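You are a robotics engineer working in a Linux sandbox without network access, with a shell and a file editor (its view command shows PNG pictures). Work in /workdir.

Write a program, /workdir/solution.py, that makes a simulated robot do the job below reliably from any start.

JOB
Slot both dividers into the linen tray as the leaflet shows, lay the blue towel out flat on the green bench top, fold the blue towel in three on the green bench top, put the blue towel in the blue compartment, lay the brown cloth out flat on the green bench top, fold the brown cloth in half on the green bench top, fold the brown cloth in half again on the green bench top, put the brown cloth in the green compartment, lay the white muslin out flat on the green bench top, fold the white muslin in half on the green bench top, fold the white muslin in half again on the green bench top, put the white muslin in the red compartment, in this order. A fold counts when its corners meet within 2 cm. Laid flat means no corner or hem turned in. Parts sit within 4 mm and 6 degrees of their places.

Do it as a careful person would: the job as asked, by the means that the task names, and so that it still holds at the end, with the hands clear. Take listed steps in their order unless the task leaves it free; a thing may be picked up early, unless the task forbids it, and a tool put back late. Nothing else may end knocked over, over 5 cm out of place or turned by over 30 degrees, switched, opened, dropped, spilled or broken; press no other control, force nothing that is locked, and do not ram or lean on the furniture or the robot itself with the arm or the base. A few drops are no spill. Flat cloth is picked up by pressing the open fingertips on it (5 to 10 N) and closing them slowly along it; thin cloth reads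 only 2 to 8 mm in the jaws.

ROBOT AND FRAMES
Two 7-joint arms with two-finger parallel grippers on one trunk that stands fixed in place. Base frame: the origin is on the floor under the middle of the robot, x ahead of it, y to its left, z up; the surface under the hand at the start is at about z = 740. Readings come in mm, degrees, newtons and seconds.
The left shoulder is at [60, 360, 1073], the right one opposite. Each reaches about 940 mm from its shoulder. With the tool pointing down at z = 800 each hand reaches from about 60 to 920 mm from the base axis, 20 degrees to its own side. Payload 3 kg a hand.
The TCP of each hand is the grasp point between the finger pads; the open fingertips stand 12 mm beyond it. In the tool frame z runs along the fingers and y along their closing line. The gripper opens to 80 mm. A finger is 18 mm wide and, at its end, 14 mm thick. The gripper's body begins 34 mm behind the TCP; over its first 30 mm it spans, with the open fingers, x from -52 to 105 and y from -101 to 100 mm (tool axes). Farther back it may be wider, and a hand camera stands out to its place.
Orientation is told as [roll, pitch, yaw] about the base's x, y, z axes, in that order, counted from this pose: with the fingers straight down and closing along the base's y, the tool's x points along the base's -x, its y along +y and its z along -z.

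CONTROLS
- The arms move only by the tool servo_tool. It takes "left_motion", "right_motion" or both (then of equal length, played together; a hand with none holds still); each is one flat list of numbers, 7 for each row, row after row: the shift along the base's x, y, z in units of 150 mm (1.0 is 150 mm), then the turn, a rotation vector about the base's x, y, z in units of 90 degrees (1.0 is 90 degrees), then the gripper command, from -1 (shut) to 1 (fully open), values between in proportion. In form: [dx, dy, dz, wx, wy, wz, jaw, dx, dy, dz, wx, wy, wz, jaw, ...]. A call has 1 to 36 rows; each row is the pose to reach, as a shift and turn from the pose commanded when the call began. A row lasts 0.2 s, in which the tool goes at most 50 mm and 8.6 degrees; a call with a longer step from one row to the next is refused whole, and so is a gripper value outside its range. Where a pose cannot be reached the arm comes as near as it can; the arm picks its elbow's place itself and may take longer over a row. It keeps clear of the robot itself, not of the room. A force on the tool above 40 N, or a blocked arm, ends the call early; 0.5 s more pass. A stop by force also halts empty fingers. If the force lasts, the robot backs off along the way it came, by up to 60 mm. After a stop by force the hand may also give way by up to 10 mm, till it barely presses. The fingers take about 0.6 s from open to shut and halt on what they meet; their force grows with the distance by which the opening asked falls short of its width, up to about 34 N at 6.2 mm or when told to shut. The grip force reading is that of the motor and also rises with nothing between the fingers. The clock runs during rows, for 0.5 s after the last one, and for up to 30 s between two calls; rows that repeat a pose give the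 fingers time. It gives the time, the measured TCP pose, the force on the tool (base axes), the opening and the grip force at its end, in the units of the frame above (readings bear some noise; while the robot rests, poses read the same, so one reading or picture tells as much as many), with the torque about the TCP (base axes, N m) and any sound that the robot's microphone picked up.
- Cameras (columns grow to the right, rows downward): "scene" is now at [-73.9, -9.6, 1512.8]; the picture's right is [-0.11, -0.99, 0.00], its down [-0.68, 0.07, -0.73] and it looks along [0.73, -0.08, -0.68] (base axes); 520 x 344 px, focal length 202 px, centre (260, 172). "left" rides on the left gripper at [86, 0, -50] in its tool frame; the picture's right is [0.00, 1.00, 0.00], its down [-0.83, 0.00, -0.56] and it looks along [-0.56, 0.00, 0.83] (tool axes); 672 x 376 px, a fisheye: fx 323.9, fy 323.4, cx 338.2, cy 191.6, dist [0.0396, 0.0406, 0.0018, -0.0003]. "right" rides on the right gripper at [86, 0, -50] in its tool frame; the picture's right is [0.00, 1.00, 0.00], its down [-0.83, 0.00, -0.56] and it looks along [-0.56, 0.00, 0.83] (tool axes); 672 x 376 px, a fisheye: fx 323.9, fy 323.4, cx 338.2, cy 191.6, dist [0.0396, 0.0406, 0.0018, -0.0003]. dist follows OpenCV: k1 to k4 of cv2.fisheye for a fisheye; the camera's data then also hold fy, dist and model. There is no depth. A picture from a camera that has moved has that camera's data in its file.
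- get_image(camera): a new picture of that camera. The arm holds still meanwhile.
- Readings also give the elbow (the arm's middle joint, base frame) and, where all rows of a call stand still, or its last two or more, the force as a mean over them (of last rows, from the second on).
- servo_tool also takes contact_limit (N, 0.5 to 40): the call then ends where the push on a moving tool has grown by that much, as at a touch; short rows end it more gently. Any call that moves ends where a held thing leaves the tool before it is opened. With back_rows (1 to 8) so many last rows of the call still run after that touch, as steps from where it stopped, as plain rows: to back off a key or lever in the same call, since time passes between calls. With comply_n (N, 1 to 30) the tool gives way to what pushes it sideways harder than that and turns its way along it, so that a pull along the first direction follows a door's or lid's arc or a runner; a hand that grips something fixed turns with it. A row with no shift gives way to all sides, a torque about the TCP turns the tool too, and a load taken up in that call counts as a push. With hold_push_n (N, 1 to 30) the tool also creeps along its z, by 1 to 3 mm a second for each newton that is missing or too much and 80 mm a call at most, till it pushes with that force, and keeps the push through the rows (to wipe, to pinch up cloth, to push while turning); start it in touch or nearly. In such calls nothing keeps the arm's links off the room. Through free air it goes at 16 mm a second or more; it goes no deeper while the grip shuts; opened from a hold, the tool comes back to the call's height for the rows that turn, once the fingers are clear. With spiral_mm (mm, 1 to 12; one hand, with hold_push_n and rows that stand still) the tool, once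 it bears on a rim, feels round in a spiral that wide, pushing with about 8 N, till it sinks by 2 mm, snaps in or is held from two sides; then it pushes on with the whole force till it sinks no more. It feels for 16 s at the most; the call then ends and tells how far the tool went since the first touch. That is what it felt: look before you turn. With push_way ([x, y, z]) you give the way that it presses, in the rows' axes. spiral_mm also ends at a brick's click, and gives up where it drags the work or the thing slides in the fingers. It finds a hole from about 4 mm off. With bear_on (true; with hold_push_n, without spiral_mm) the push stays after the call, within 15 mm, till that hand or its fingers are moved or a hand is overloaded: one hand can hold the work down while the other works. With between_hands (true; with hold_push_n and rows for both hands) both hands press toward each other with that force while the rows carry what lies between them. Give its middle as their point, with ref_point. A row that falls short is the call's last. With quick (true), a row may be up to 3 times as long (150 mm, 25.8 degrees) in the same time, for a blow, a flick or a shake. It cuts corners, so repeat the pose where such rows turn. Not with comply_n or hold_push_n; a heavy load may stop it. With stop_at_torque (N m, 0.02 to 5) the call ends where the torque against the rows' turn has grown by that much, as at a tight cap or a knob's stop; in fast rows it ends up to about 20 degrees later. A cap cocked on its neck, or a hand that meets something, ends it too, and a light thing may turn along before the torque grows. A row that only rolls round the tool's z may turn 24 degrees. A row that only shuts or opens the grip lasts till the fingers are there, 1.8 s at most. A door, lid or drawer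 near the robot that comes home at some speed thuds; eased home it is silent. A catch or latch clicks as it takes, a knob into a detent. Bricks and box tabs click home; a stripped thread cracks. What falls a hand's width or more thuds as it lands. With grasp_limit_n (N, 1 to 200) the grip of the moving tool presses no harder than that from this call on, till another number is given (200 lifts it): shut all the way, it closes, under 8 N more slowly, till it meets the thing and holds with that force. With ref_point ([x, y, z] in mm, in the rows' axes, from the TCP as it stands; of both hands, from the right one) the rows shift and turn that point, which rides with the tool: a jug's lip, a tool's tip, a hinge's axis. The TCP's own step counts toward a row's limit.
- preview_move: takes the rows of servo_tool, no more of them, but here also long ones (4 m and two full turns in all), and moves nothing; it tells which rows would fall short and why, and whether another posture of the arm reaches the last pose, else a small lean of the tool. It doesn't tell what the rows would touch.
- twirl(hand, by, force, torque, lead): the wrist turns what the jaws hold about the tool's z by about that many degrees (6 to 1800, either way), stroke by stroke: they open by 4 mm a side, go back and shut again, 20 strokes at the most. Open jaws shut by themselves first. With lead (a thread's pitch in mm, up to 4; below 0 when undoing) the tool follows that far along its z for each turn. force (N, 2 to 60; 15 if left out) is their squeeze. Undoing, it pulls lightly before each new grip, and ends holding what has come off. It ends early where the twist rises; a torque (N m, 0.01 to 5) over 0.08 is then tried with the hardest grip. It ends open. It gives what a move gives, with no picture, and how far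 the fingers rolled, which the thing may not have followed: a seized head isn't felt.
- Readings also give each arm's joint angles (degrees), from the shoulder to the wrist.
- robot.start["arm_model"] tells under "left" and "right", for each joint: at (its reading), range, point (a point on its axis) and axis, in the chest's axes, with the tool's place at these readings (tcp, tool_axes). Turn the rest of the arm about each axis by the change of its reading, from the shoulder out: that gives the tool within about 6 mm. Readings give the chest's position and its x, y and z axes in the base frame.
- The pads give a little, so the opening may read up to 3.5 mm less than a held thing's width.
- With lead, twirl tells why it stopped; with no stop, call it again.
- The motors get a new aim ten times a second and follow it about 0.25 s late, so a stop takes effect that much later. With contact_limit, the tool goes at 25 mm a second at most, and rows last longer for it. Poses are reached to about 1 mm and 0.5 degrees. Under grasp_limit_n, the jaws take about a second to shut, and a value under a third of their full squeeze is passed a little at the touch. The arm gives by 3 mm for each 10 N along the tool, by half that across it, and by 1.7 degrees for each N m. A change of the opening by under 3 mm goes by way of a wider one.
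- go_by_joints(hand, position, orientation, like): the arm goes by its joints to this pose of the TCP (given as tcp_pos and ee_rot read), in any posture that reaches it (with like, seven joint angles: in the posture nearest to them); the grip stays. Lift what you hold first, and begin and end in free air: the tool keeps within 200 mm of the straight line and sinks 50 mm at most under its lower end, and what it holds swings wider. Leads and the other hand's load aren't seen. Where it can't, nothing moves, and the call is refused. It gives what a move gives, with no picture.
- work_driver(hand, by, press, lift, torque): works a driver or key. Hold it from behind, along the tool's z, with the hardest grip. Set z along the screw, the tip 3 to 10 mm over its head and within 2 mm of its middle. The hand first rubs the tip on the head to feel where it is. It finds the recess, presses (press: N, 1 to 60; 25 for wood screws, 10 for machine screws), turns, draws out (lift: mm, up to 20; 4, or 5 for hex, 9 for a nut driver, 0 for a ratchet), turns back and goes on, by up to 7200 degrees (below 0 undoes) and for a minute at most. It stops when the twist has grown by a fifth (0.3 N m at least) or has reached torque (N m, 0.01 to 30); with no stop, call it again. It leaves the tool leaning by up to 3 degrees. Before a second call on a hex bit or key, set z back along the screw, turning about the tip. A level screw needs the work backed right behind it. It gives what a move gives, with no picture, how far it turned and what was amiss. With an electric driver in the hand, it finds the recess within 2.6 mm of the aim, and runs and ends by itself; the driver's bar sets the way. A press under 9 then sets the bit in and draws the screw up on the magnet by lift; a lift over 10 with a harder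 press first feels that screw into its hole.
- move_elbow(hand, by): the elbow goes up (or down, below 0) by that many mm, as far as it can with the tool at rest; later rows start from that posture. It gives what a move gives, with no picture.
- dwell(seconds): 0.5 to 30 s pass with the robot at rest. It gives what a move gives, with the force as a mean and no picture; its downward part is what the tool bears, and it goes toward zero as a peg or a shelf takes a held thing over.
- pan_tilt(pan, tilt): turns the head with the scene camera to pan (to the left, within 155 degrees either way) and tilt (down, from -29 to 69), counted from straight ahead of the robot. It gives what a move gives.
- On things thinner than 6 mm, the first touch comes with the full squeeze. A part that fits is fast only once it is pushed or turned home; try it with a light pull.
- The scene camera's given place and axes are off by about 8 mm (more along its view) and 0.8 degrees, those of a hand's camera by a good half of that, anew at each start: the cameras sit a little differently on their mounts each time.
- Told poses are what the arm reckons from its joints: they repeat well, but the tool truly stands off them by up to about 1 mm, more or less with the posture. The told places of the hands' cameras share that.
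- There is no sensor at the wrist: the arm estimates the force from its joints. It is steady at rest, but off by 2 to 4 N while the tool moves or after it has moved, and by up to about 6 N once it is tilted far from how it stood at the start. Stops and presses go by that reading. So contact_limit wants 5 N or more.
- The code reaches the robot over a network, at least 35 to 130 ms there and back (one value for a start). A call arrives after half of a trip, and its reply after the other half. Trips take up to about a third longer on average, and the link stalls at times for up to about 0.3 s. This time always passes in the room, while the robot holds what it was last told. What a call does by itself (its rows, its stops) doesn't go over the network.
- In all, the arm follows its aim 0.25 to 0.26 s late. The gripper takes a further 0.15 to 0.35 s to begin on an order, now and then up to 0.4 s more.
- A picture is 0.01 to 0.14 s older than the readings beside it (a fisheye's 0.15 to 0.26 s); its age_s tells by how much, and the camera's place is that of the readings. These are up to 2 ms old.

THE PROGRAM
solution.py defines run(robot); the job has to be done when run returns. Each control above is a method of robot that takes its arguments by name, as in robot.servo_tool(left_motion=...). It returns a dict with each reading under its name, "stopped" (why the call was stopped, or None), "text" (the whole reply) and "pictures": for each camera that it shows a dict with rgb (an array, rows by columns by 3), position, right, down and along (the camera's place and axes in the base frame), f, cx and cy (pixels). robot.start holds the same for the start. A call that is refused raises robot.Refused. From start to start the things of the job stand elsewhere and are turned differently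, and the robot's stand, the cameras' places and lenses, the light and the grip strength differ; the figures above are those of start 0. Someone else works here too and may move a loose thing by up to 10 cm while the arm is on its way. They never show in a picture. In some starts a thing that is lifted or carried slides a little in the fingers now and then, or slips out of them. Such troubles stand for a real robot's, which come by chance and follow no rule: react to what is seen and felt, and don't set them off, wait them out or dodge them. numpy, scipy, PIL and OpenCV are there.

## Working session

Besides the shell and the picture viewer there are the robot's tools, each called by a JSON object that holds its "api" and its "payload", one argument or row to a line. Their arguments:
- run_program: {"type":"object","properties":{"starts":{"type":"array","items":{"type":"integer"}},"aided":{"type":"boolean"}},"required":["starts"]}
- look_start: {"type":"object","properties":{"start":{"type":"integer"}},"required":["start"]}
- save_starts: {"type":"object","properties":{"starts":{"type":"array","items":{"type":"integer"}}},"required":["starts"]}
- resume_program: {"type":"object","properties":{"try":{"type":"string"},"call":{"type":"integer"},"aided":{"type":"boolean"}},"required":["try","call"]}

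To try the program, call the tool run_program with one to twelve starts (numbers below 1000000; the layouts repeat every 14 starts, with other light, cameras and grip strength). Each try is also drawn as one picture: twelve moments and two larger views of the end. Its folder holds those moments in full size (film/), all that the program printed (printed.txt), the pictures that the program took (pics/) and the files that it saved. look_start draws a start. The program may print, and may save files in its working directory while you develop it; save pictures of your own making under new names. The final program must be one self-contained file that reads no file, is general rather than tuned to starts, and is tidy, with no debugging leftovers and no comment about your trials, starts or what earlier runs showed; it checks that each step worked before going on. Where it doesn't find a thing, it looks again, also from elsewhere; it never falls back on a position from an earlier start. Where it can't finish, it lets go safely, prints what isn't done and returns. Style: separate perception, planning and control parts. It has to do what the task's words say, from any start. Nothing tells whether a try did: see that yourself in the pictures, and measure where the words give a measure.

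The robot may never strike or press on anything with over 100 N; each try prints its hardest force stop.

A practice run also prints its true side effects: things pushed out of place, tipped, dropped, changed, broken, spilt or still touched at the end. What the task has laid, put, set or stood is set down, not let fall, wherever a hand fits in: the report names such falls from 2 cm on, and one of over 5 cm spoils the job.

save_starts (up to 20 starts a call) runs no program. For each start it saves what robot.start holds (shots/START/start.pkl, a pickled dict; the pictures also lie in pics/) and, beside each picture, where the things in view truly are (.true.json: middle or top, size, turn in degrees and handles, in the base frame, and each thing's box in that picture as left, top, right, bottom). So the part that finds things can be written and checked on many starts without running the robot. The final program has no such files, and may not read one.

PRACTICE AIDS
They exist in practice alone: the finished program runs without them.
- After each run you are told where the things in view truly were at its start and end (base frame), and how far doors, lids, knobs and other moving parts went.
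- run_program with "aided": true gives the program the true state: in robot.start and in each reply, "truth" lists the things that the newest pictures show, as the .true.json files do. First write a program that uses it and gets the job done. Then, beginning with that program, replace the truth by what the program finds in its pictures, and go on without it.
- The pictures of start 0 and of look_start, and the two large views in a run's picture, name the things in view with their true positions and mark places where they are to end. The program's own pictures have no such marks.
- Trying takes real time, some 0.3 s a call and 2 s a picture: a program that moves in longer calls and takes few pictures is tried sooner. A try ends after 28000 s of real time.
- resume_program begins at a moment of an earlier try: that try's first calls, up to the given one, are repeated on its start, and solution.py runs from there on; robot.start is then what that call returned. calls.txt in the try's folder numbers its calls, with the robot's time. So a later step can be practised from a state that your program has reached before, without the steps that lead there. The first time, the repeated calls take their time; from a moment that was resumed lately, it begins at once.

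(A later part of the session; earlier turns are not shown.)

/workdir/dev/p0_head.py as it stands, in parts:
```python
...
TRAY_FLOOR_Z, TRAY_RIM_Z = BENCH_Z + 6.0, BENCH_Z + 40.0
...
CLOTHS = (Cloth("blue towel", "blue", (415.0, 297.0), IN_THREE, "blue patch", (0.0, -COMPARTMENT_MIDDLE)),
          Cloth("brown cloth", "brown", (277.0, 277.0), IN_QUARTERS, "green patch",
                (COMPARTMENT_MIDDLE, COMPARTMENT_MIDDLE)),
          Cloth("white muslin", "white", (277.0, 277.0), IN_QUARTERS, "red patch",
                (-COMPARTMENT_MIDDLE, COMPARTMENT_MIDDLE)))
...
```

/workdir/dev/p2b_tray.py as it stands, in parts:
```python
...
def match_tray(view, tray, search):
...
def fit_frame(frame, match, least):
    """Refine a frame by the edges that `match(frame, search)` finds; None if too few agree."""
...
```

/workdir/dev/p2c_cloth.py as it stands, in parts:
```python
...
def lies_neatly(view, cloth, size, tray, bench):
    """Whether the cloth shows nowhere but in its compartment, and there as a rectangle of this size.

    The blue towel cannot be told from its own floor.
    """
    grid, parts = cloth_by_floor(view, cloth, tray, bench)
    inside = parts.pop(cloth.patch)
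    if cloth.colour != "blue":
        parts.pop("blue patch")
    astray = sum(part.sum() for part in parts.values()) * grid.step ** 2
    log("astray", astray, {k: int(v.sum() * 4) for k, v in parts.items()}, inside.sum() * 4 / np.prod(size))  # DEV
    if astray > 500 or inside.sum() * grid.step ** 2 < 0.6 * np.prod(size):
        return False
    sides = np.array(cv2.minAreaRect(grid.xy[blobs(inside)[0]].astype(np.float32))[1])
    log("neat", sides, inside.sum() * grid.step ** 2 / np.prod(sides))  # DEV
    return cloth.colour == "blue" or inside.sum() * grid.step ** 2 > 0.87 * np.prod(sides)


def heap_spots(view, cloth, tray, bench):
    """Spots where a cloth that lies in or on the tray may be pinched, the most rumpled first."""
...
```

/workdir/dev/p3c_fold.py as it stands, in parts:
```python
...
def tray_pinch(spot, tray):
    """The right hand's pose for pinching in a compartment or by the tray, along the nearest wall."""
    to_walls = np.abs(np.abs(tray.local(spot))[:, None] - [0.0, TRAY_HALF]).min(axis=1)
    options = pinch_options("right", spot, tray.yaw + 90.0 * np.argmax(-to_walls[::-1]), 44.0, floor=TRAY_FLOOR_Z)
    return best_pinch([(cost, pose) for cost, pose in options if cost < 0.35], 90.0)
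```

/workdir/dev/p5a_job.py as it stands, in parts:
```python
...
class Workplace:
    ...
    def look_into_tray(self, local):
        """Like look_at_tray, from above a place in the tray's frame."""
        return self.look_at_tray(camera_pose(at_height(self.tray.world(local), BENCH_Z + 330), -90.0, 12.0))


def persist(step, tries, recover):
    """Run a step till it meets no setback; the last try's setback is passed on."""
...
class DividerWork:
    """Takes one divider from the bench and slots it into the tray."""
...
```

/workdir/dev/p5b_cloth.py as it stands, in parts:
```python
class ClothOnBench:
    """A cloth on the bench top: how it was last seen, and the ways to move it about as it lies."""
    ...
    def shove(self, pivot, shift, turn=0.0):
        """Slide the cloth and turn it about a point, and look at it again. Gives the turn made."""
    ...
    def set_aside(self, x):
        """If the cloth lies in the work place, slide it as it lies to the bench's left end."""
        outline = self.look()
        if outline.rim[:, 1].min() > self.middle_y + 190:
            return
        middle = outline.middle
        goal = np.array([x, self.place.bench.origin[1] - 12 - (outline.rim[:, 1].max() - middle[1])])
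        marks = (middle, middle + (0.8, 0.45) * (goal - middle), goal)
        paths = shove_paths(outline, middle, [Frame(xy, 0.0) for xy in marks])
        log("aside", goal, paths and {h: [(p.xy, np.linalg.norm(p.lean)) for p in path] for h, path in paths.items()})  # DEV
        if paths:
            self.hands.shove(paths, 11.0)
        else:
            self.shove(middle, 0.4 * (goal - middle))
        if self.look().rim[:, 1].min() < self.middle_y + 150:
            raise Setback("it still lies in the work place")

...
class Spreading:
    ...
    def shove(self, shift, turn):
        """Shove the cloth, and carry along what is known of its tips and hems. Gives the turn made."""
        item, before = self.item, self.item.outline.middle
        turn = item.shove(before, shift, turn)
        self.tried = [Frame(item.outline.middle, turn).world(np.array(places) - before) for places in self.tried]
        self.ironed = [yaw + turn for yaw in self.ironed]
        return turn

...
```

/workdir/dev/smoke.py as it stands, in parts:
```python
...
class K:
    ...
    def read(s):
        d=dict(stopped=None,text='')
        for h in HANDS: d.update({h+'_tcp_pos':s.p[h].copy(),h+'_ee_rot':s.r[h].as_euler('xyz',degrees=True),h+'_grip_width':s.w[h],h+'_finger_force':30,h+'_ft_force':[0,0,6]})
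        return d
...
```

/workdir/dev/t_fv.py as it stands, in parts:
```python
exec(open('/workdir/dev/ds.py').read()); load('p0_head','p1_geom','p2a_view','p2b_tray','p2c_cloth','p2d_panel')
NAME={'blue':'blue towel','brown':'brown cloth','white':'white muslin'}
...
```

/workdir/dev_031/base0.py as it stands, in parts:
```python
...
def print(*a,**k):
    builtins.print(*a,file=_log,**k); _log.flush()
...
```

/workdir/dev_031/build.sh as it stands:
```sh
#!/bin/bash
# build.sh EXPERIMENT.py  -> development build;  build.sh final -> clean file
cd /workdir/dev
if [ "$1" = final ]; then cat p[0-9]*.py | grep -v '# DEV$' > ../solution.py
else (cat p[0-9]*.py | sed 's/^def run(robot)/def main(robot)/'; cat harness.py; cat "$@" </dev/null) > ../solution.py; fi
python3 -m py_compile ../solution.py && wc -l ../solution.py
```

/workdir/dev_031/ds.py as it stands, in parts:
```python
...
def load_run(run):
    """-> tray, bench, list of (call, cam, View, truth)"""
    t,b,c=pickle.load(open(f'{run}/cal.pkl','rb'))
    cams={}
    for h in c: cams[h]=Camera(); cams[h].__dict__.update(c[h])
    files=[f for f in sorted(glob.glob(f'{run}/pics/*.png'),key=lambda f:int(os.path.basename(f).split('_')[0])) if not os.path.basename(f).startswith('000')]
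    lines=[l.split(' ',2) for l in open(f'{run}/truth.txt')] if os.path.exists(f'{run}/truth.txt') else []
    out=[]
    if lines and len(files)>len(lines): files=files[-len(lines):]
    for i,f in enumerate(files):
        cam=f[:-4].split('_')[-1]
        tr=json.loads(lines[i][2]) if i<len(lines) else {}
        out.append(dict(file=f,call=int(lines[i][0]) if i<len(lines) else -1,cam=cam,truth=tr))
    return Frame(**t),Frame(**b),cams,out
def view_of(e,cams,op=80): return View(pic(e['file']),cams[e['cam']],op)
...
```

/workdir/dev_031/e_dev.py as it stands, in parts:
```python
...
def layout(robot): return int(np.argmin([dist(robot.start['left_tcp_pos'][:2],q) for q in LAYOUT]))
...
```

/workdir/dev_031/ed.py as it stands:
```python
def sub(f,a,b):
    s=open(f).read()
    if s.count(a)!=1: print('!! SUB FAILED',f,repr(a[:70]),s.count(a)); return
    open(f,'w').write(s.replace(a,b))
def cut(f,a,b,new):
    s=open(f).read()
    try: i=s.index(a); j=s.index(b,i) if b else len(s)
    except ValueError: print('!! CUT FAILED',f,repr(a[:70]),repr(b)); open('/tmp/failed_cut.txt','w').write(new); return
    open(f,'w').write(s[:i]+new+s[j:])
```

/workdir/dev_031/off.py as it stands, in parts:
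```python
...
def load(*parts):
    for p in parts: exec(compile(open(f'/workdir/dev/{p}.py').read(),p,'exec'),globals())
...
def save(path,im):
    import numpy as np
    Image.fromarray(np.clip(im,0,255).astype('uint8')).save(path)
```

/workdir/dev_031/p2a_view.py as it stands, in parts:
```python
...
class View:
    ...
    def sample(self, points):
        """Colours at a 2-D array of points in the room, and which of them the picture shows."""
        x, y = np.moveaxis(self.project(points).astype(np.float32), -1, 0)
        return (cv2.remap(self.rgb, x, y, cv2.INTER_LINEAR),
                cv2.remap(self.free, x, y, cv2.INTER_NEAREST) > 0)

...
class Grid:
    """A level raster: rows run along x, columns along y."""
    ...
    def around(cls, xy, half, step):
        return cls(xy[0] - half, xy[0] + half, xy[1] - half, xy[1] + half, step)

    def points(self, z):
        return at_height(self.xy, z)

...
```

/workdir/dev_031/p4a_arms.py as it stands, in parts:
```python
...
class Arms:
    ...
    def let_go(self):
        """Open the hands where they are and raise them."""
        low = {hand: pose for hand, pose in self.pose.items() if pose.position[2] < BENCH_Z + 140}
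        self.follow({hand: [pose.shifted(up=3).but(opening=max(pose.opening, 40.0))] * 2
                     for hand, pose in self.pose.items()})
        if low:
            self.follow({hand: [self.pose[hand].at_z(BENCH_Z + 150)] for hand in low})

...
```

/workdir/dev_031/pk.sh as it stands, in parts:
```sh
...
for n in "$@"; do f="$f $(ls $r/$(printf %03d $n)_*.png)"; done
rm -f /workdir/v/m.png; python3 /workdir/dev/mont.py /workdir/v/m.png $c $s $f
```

```bash
cd /workdir/dev; cat > /tmp/x.py <<'EOF'
from ed import *
sub('p3c_fold.py',"90.0 * np.argmax(-to_walls[::-1])","90.0 * np.argmin(to_walls)")
sub('p5b_cloth.py',"self.shove(middle, 0.4 * (goal - middle))","self.shove(middle, np.array([700.0, self.middle_y + 40]) - middle)")
EOF
PYTHONPATH=. python3 /tmp/x.py; cat off.py | head -30; grep -h -n "STOWED" ../runs/031_start*/log.txt | cut -c1-60 | head -40; for s in 0 1 2 5 6 7 8 9 10 11; do echo -n "$s: "; grep "STOWED" ../runs/031_start$s/log.txt | cut -c2-4 | tr '\n' ' '; echo; done
```

```text
import json,glob,os,pickle,sys,time
from PIL import Image
def load(*parts):
    for p in parts: exec(compile(open(f'/workdir/dev/{p}.py').read(),p,'exec'),globals())
def pic(path):
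    d=json.load(open(path[:-4]+'.json')); import numpy as np
    d={k:(np.array(v) if isinstance(v,list) else v) for k,v in d.items()}
    d['rgb']=np.array(Image.open(path).convert('RGB')); return d
def true_start(i):
    T={}
    for c in ['scene','left','right']:
        for t in json.load(open(f'/workdir/shots/{i%14}/pics/000_{c}.true.json'))['things']: T[t['name']]=t
    return T
def save(path,im):
    import numpy as np
    Image.fromarray(np.clip(im,0,255).astype('uint8')).save(path)
264:[246   424s w 1206] STOWED ([[592, -723, 757], [884, -72
478:[437   750s w 2146] STOWED ([[771, -542, 747], [768, -54
203:[195   340s w  852] STOWED ([[885, -632, 751], [590, -62
441:[404   704s w 1841] STOWED ([[800, -472, 746], [789, -22
266:[254   455s w 1101] STOWED ([[588, -608, 762], [878, -60
554:[509   894s w 2404] STOWED ([[845, -307, 745], [797, -37
223:[212   366s w  969] STOWED ([[875, -723, 755], [595, -72
248:[234   411s w 1158] STOWED ([[596, -608, 758], [878, -61
474:[439   761s w 2145] STOWED ([[772, -541, 747], [862, -55
261:[245   431s w 1096] STOWED ([[602, -596, 757], [890, -59
207:[199   351s w  920] STOWED ([[876, -758, 749], [586, -77
428:[400   704s w 1894] STOWED ([[771, -602, 755], [771, -59
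359:[330   591s w 1627] STOWED ([[596, -598, 775], [874, -59
212:[205   346s w  862] STOWED ([[877, -722, 749], [587, -72
395:[370   628s w 1629] STOWED ([[757, -556, 769], [778, -56
560:[518   879s w 2297] STOWED ([[571, -554, 766], [570, -55
224:[213   367s w  875] STOWED ([[878, -634, 751], [585, -63
402:[373   644s w 1612] STOWED ([[758, -452, 752], [758, -45
567:[519   895s w 2286] STOWED ([[571, -455, 757], [568, -45
0: 246 437 
1: 195 404 
2: 234 439 
5: 245 
6: 199 400 
7: 330 
8: 205 370 518 
9: 213 373 519 
10: 254 509 
11: 212 
```

```bash
cd /workdir; cat > dev/t_neat.py <<'EOF'
exec(open('/workdir/dev/ds.py').read())
load(*[os.path.basename(f)[:-3] for f in sorted(glob.glob('/workdir/dev/p[0-4]*.py'))])
np.set_printoptions(precision=1,suppress=True,linewidth=200)
def log(*a): print('   ',*a)
run=sys.argv[1]; ims=[]
for d in sorted(glob.glob(f'/workdir/runs/{run}_start*')):
    if not os.path.exists(d+'/cal.pkl'): continue
    tray,bench,cams,es=load_run(d); cloth=None
    for l in open(d+'/log.txt'):
        if 'LOOK' in l: cloth=[c for c in CLOTHS if 'LOOK '+c.colour in l][0]
        if 'STOWED' in l:
            n=int(l[1:].split()[0]); e=[e for e in es if e['call']<=n and e['cam']=='right'][-1]; v=view_of(e,cams,22)
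            t=fit_frame(tray,lambda f,s:match_tray(v,f,s),30) or tray
            size=(297,138) if cloth.colour=='blue' else (140,140)
            print(d[-9:],n,cloth.colour); ok=lies_neatly(v,cloth,size,t,bench); print('     ',ok, len(heap_spots(v,cloth,t,bench)))
            g=Grid.around(t.origin,250,2.); im=v.sample(g.points(TRAY_FLOOR_Z))[0][::-1,::-1].copy()
            for k,s in enumerate(heap_spots(v,cloth,t,bench)[:3]):
                c=(250-1-((s-g.first)/2))[::-1].astype(int); cv2.putText(im,str(k),tuple(int(x) for x in c+[-4,4]),0,.45,(255,0,255),1)
            cv2.putText(im,f'{d.split("start")[1]}:{n} {cloth.colour} {ok}',(2,14),0,.5,(255,255,0),1); ims.append(im)
while len(ims)%6: ims.append(ims[0]*0)
save('/workdir/v/m.png',np.vstack([np.hstack(ims[i:i+6]) for i in range(0,len(ims),6)]))
EOF
python3 dev/t_neat.py 031 | paste -sd' ' | sed 's/ \+/ /g; s/\([0-9_]*start[0-9]*\)/\n\1/g' | cut -c1-200
```

```text
31_start0 246 blue astray 0.0 {'red patch': 0, 'green patch': 0, 'bench': 0} 1.256136241643488 neat [332. 154.] 1.0069633012683872 True 7 
31_start0 437 brown astray 0.0 {'red patch': 0, 'bench': 0} 0.9126530612244897 neat [134. 152.] 0.8782401770488998 True 1 
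31_start1 195 blue astray 0.0 {'red patch': 0, 'green patch': 0, 'bench': 0} 1.2546723271360953 neat [332. 154.] 1.0057897755501815 True 7 
31_start1 404 brown astray 108.0 {'red patch': 108, 'bench': 0} 0.9651020408163266 neat [156. 152.] 0.7977395411605938 False 2 
1_start10 254 blue astray 0.0 {'red patch': 0, 'green patch': 0, 'bench': 0} 1.2661884545942517 neat [154. 334.] 1.0089431526557275 True 8 
1_start10 509 brown astray 44.0 {'red patch': 0, 'bench': 44} 0.5075510204081632 False 2 
1_start11 212 blue astray 0.0 {'red patch': 0, 'green patch': 0, 'bench': 0} 1.254867515737081 neat [332. 154.] 1.0059462456459423 True 6 
31_start2 234 blue astray 0.0 {'red patch': 0, 'green patch': 0, 'bench': 0} 1.2638461913824233 neat [154. 334.] 1.0070767555797495 True 10 
31_start2 439 brown astray 0.0 {'red patch': 0, 'bench': 0} 0.7410204081632653 neat [146. 144.] 0.6908298189645509 False 1 
31_start5 245 blue astray 0.0 {'red patch': 0, 'green patch': 0, 'bench': 0} 1.265993265993266 neat [332. 154.] 1.0148650411043056 True 6 
31_start6 199 blue astray 0.0 {'red patch': 0, 'green patch': 0, 'bench': 0} 1.2613087395696092 neat [332. 154.] 1.0111097588060474 True 4 
31_start6 400 brown astray 0.0 {'red patch': 0, 'bench': 0} 0.8630612244897959 neat [144.7 136.9] 0.8538239613987457 False 2 
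31_start7 330 blue astray 0.0 {'red patch': 0, 'green patch': 0, 'bench': 0} 1.2662860488947445 neat [154. 334.] 1.00902091920056 True 8 
31_start8 205 blue astray 0.0 {'red patch': 0, 'green patch': 0, 'bench': 0} 1.264724540086859 neat [332. 154.] 1.0138479854818607 True 9 
31_start8 370 brown astray 0.0 {'red patch': 0, 'bench': 0} 0.9734693877551021 neat [138. 154.] 0.8977978543195935 True 3 
31_start8 518 white astray 1768.0 {'green patch': 0, 'bench': 1768} 0.8834693877551021 False 3 
31_start9 213 blue astray 0.0 {'red patch': 0, 'green patch': 0, 'bench': 0} 1.264724540086859 neat [332. 154.] 1.0138481863922333 True 7 
31_start9 373 brown astray 0.0 {'red patch': 0, 'bench': 0} 0.8357142857142857 neat [134. 140.] 0.8731343283582089 True 3 
31_start9 519 white astray 1148.0 {'green patch': 0, 'bench': 1148} 0.8493877551020408 False 2Traceback (most recent call last):
  File "/workdir/dev/t_neat.py", line 21, in <module>
    save('/workdir/v/m.png',np.vstack([np.hstack(ims[i:i+6]) for i in range(0,len(ims),6)]))
                            ~~~~~~~~~^^^^^^^^^^^^^^^^^^^^^^^^^^^^^^^^^^^^^^^^^^^^^^^^^^^^^^
    return _nx.concatenate(arrs, 0, dtype=dtype, casting=casting)
           ~~~~~~~~~~~~~~~^^^^^^^^^^^^^^^^^^^^^^^^^^^^^^^^^^^^^^^
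ValueError: all the input array dimensions except for the concatenation axis must match exactly, but along dimension 1, the array at index 0 has size 1501 and the array at index 1 has size 1500
```

View /workdir/v/m.png

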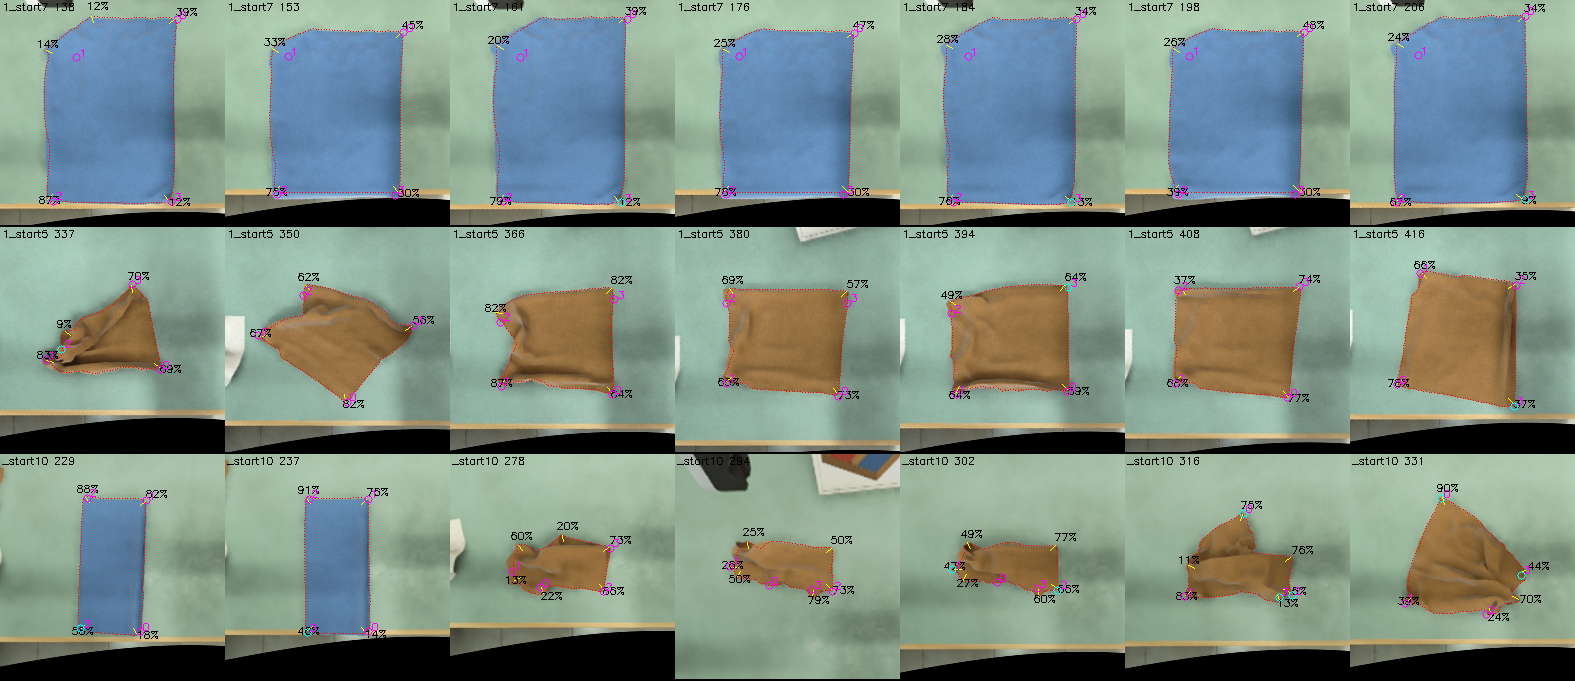

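```bash
cd /workdir; sed -i 's/\[0\]\[::-1,::-1\].copy()/[0][:250,:250][::-1,::-1].copy()/' dev/t_neat.py; python3 dev/t_neat.py 031 >/dev/null
```

```text
(no output)
```

View /workdir/v/m.png

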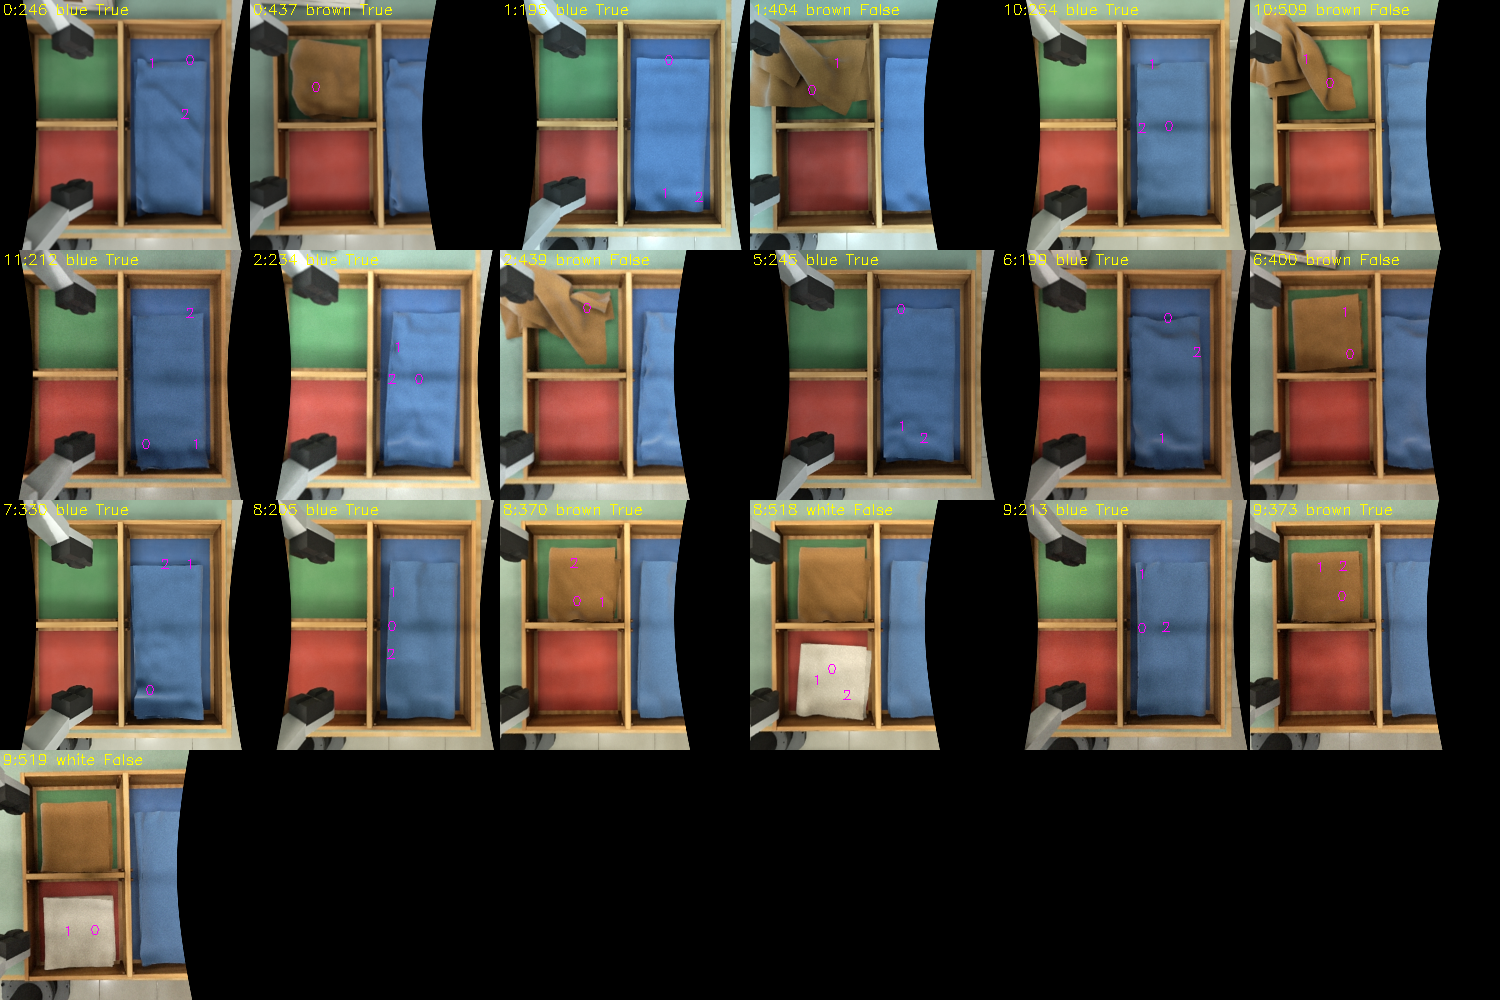

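```bash
cd /workdir/dev; cat > /tmp/x.py <<'EOF'
from ed import *
sub('p2c_cloth.py',"> 0.87 * np.prod(sides)","> 0.83 * np.prod(sides)")
sub('p5a_job.py',"BENCH_Z + 330), -90.0, 12.0))","BENCH_Z + 330), -90.0, 3.0))")
sub('t_neat.py',"view_of(e,cams,22)","view_of(e,cams,80)")
EOF
PYTHONPATH=. python3 /tmp/x.py; cd ..; python3 dev/t_neat.py 031 | paste -sd' ' | sed 's/ \+/ /g; s/\([0-9_]*start[0-9]*\)/\n\1/g' | grep white | cut -c1-200
cat > dev/e_m.py <<'EOF'
class TimeUp(BaseException): pass
CAP=1050
_main=main
def main(robot):
    n=layout(robot); log('LAYOUT',n)
    look=ClothOnBench.look
    def capped(self):
        if _S['t']>CAP: raise TimeUp()
        return look(self)
    ClothOnBench.look=capped
    drun=DividerWork.run
    def soft(self):
        try: persist(self.try_once,3,self.arms.let_go)
        except (Setback,GiveUp) as e: log('DIVIDER FAILED',e); self.arms.let_go()
    DividerWork.run=soft
    try: _main(robot)
    except TimeUp: log('TIMEUP')
EOF
python3 dev/smoke.py 2>&1 | grep -v "aside\|pinch"; dev/build.sh e_dev.py e_m.py
```

```text
31_start8 518 white astray 0.0 {'green patch': 0, 'bench': 0} 0.8644897959183674 neat [138. 128.] 0.959238918306894 True 2 
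31_start9 519 white astray 0.0 {'green patch': 0, 'bench': 0} 0.8514285714285714 neat [125.2 139.1] 0.9580157060601562 True 3
0 blue towel ok 139
0 brown cloth ok 144
0 white muslin ok 143
100 blue towel ok 138
100 brown cloth ok 141
100 white muslin ok 141
-50 blue towel ok 139
-50 brown cloth ok 144
-50 white muslin ok 143
2328 ../solution.py
```

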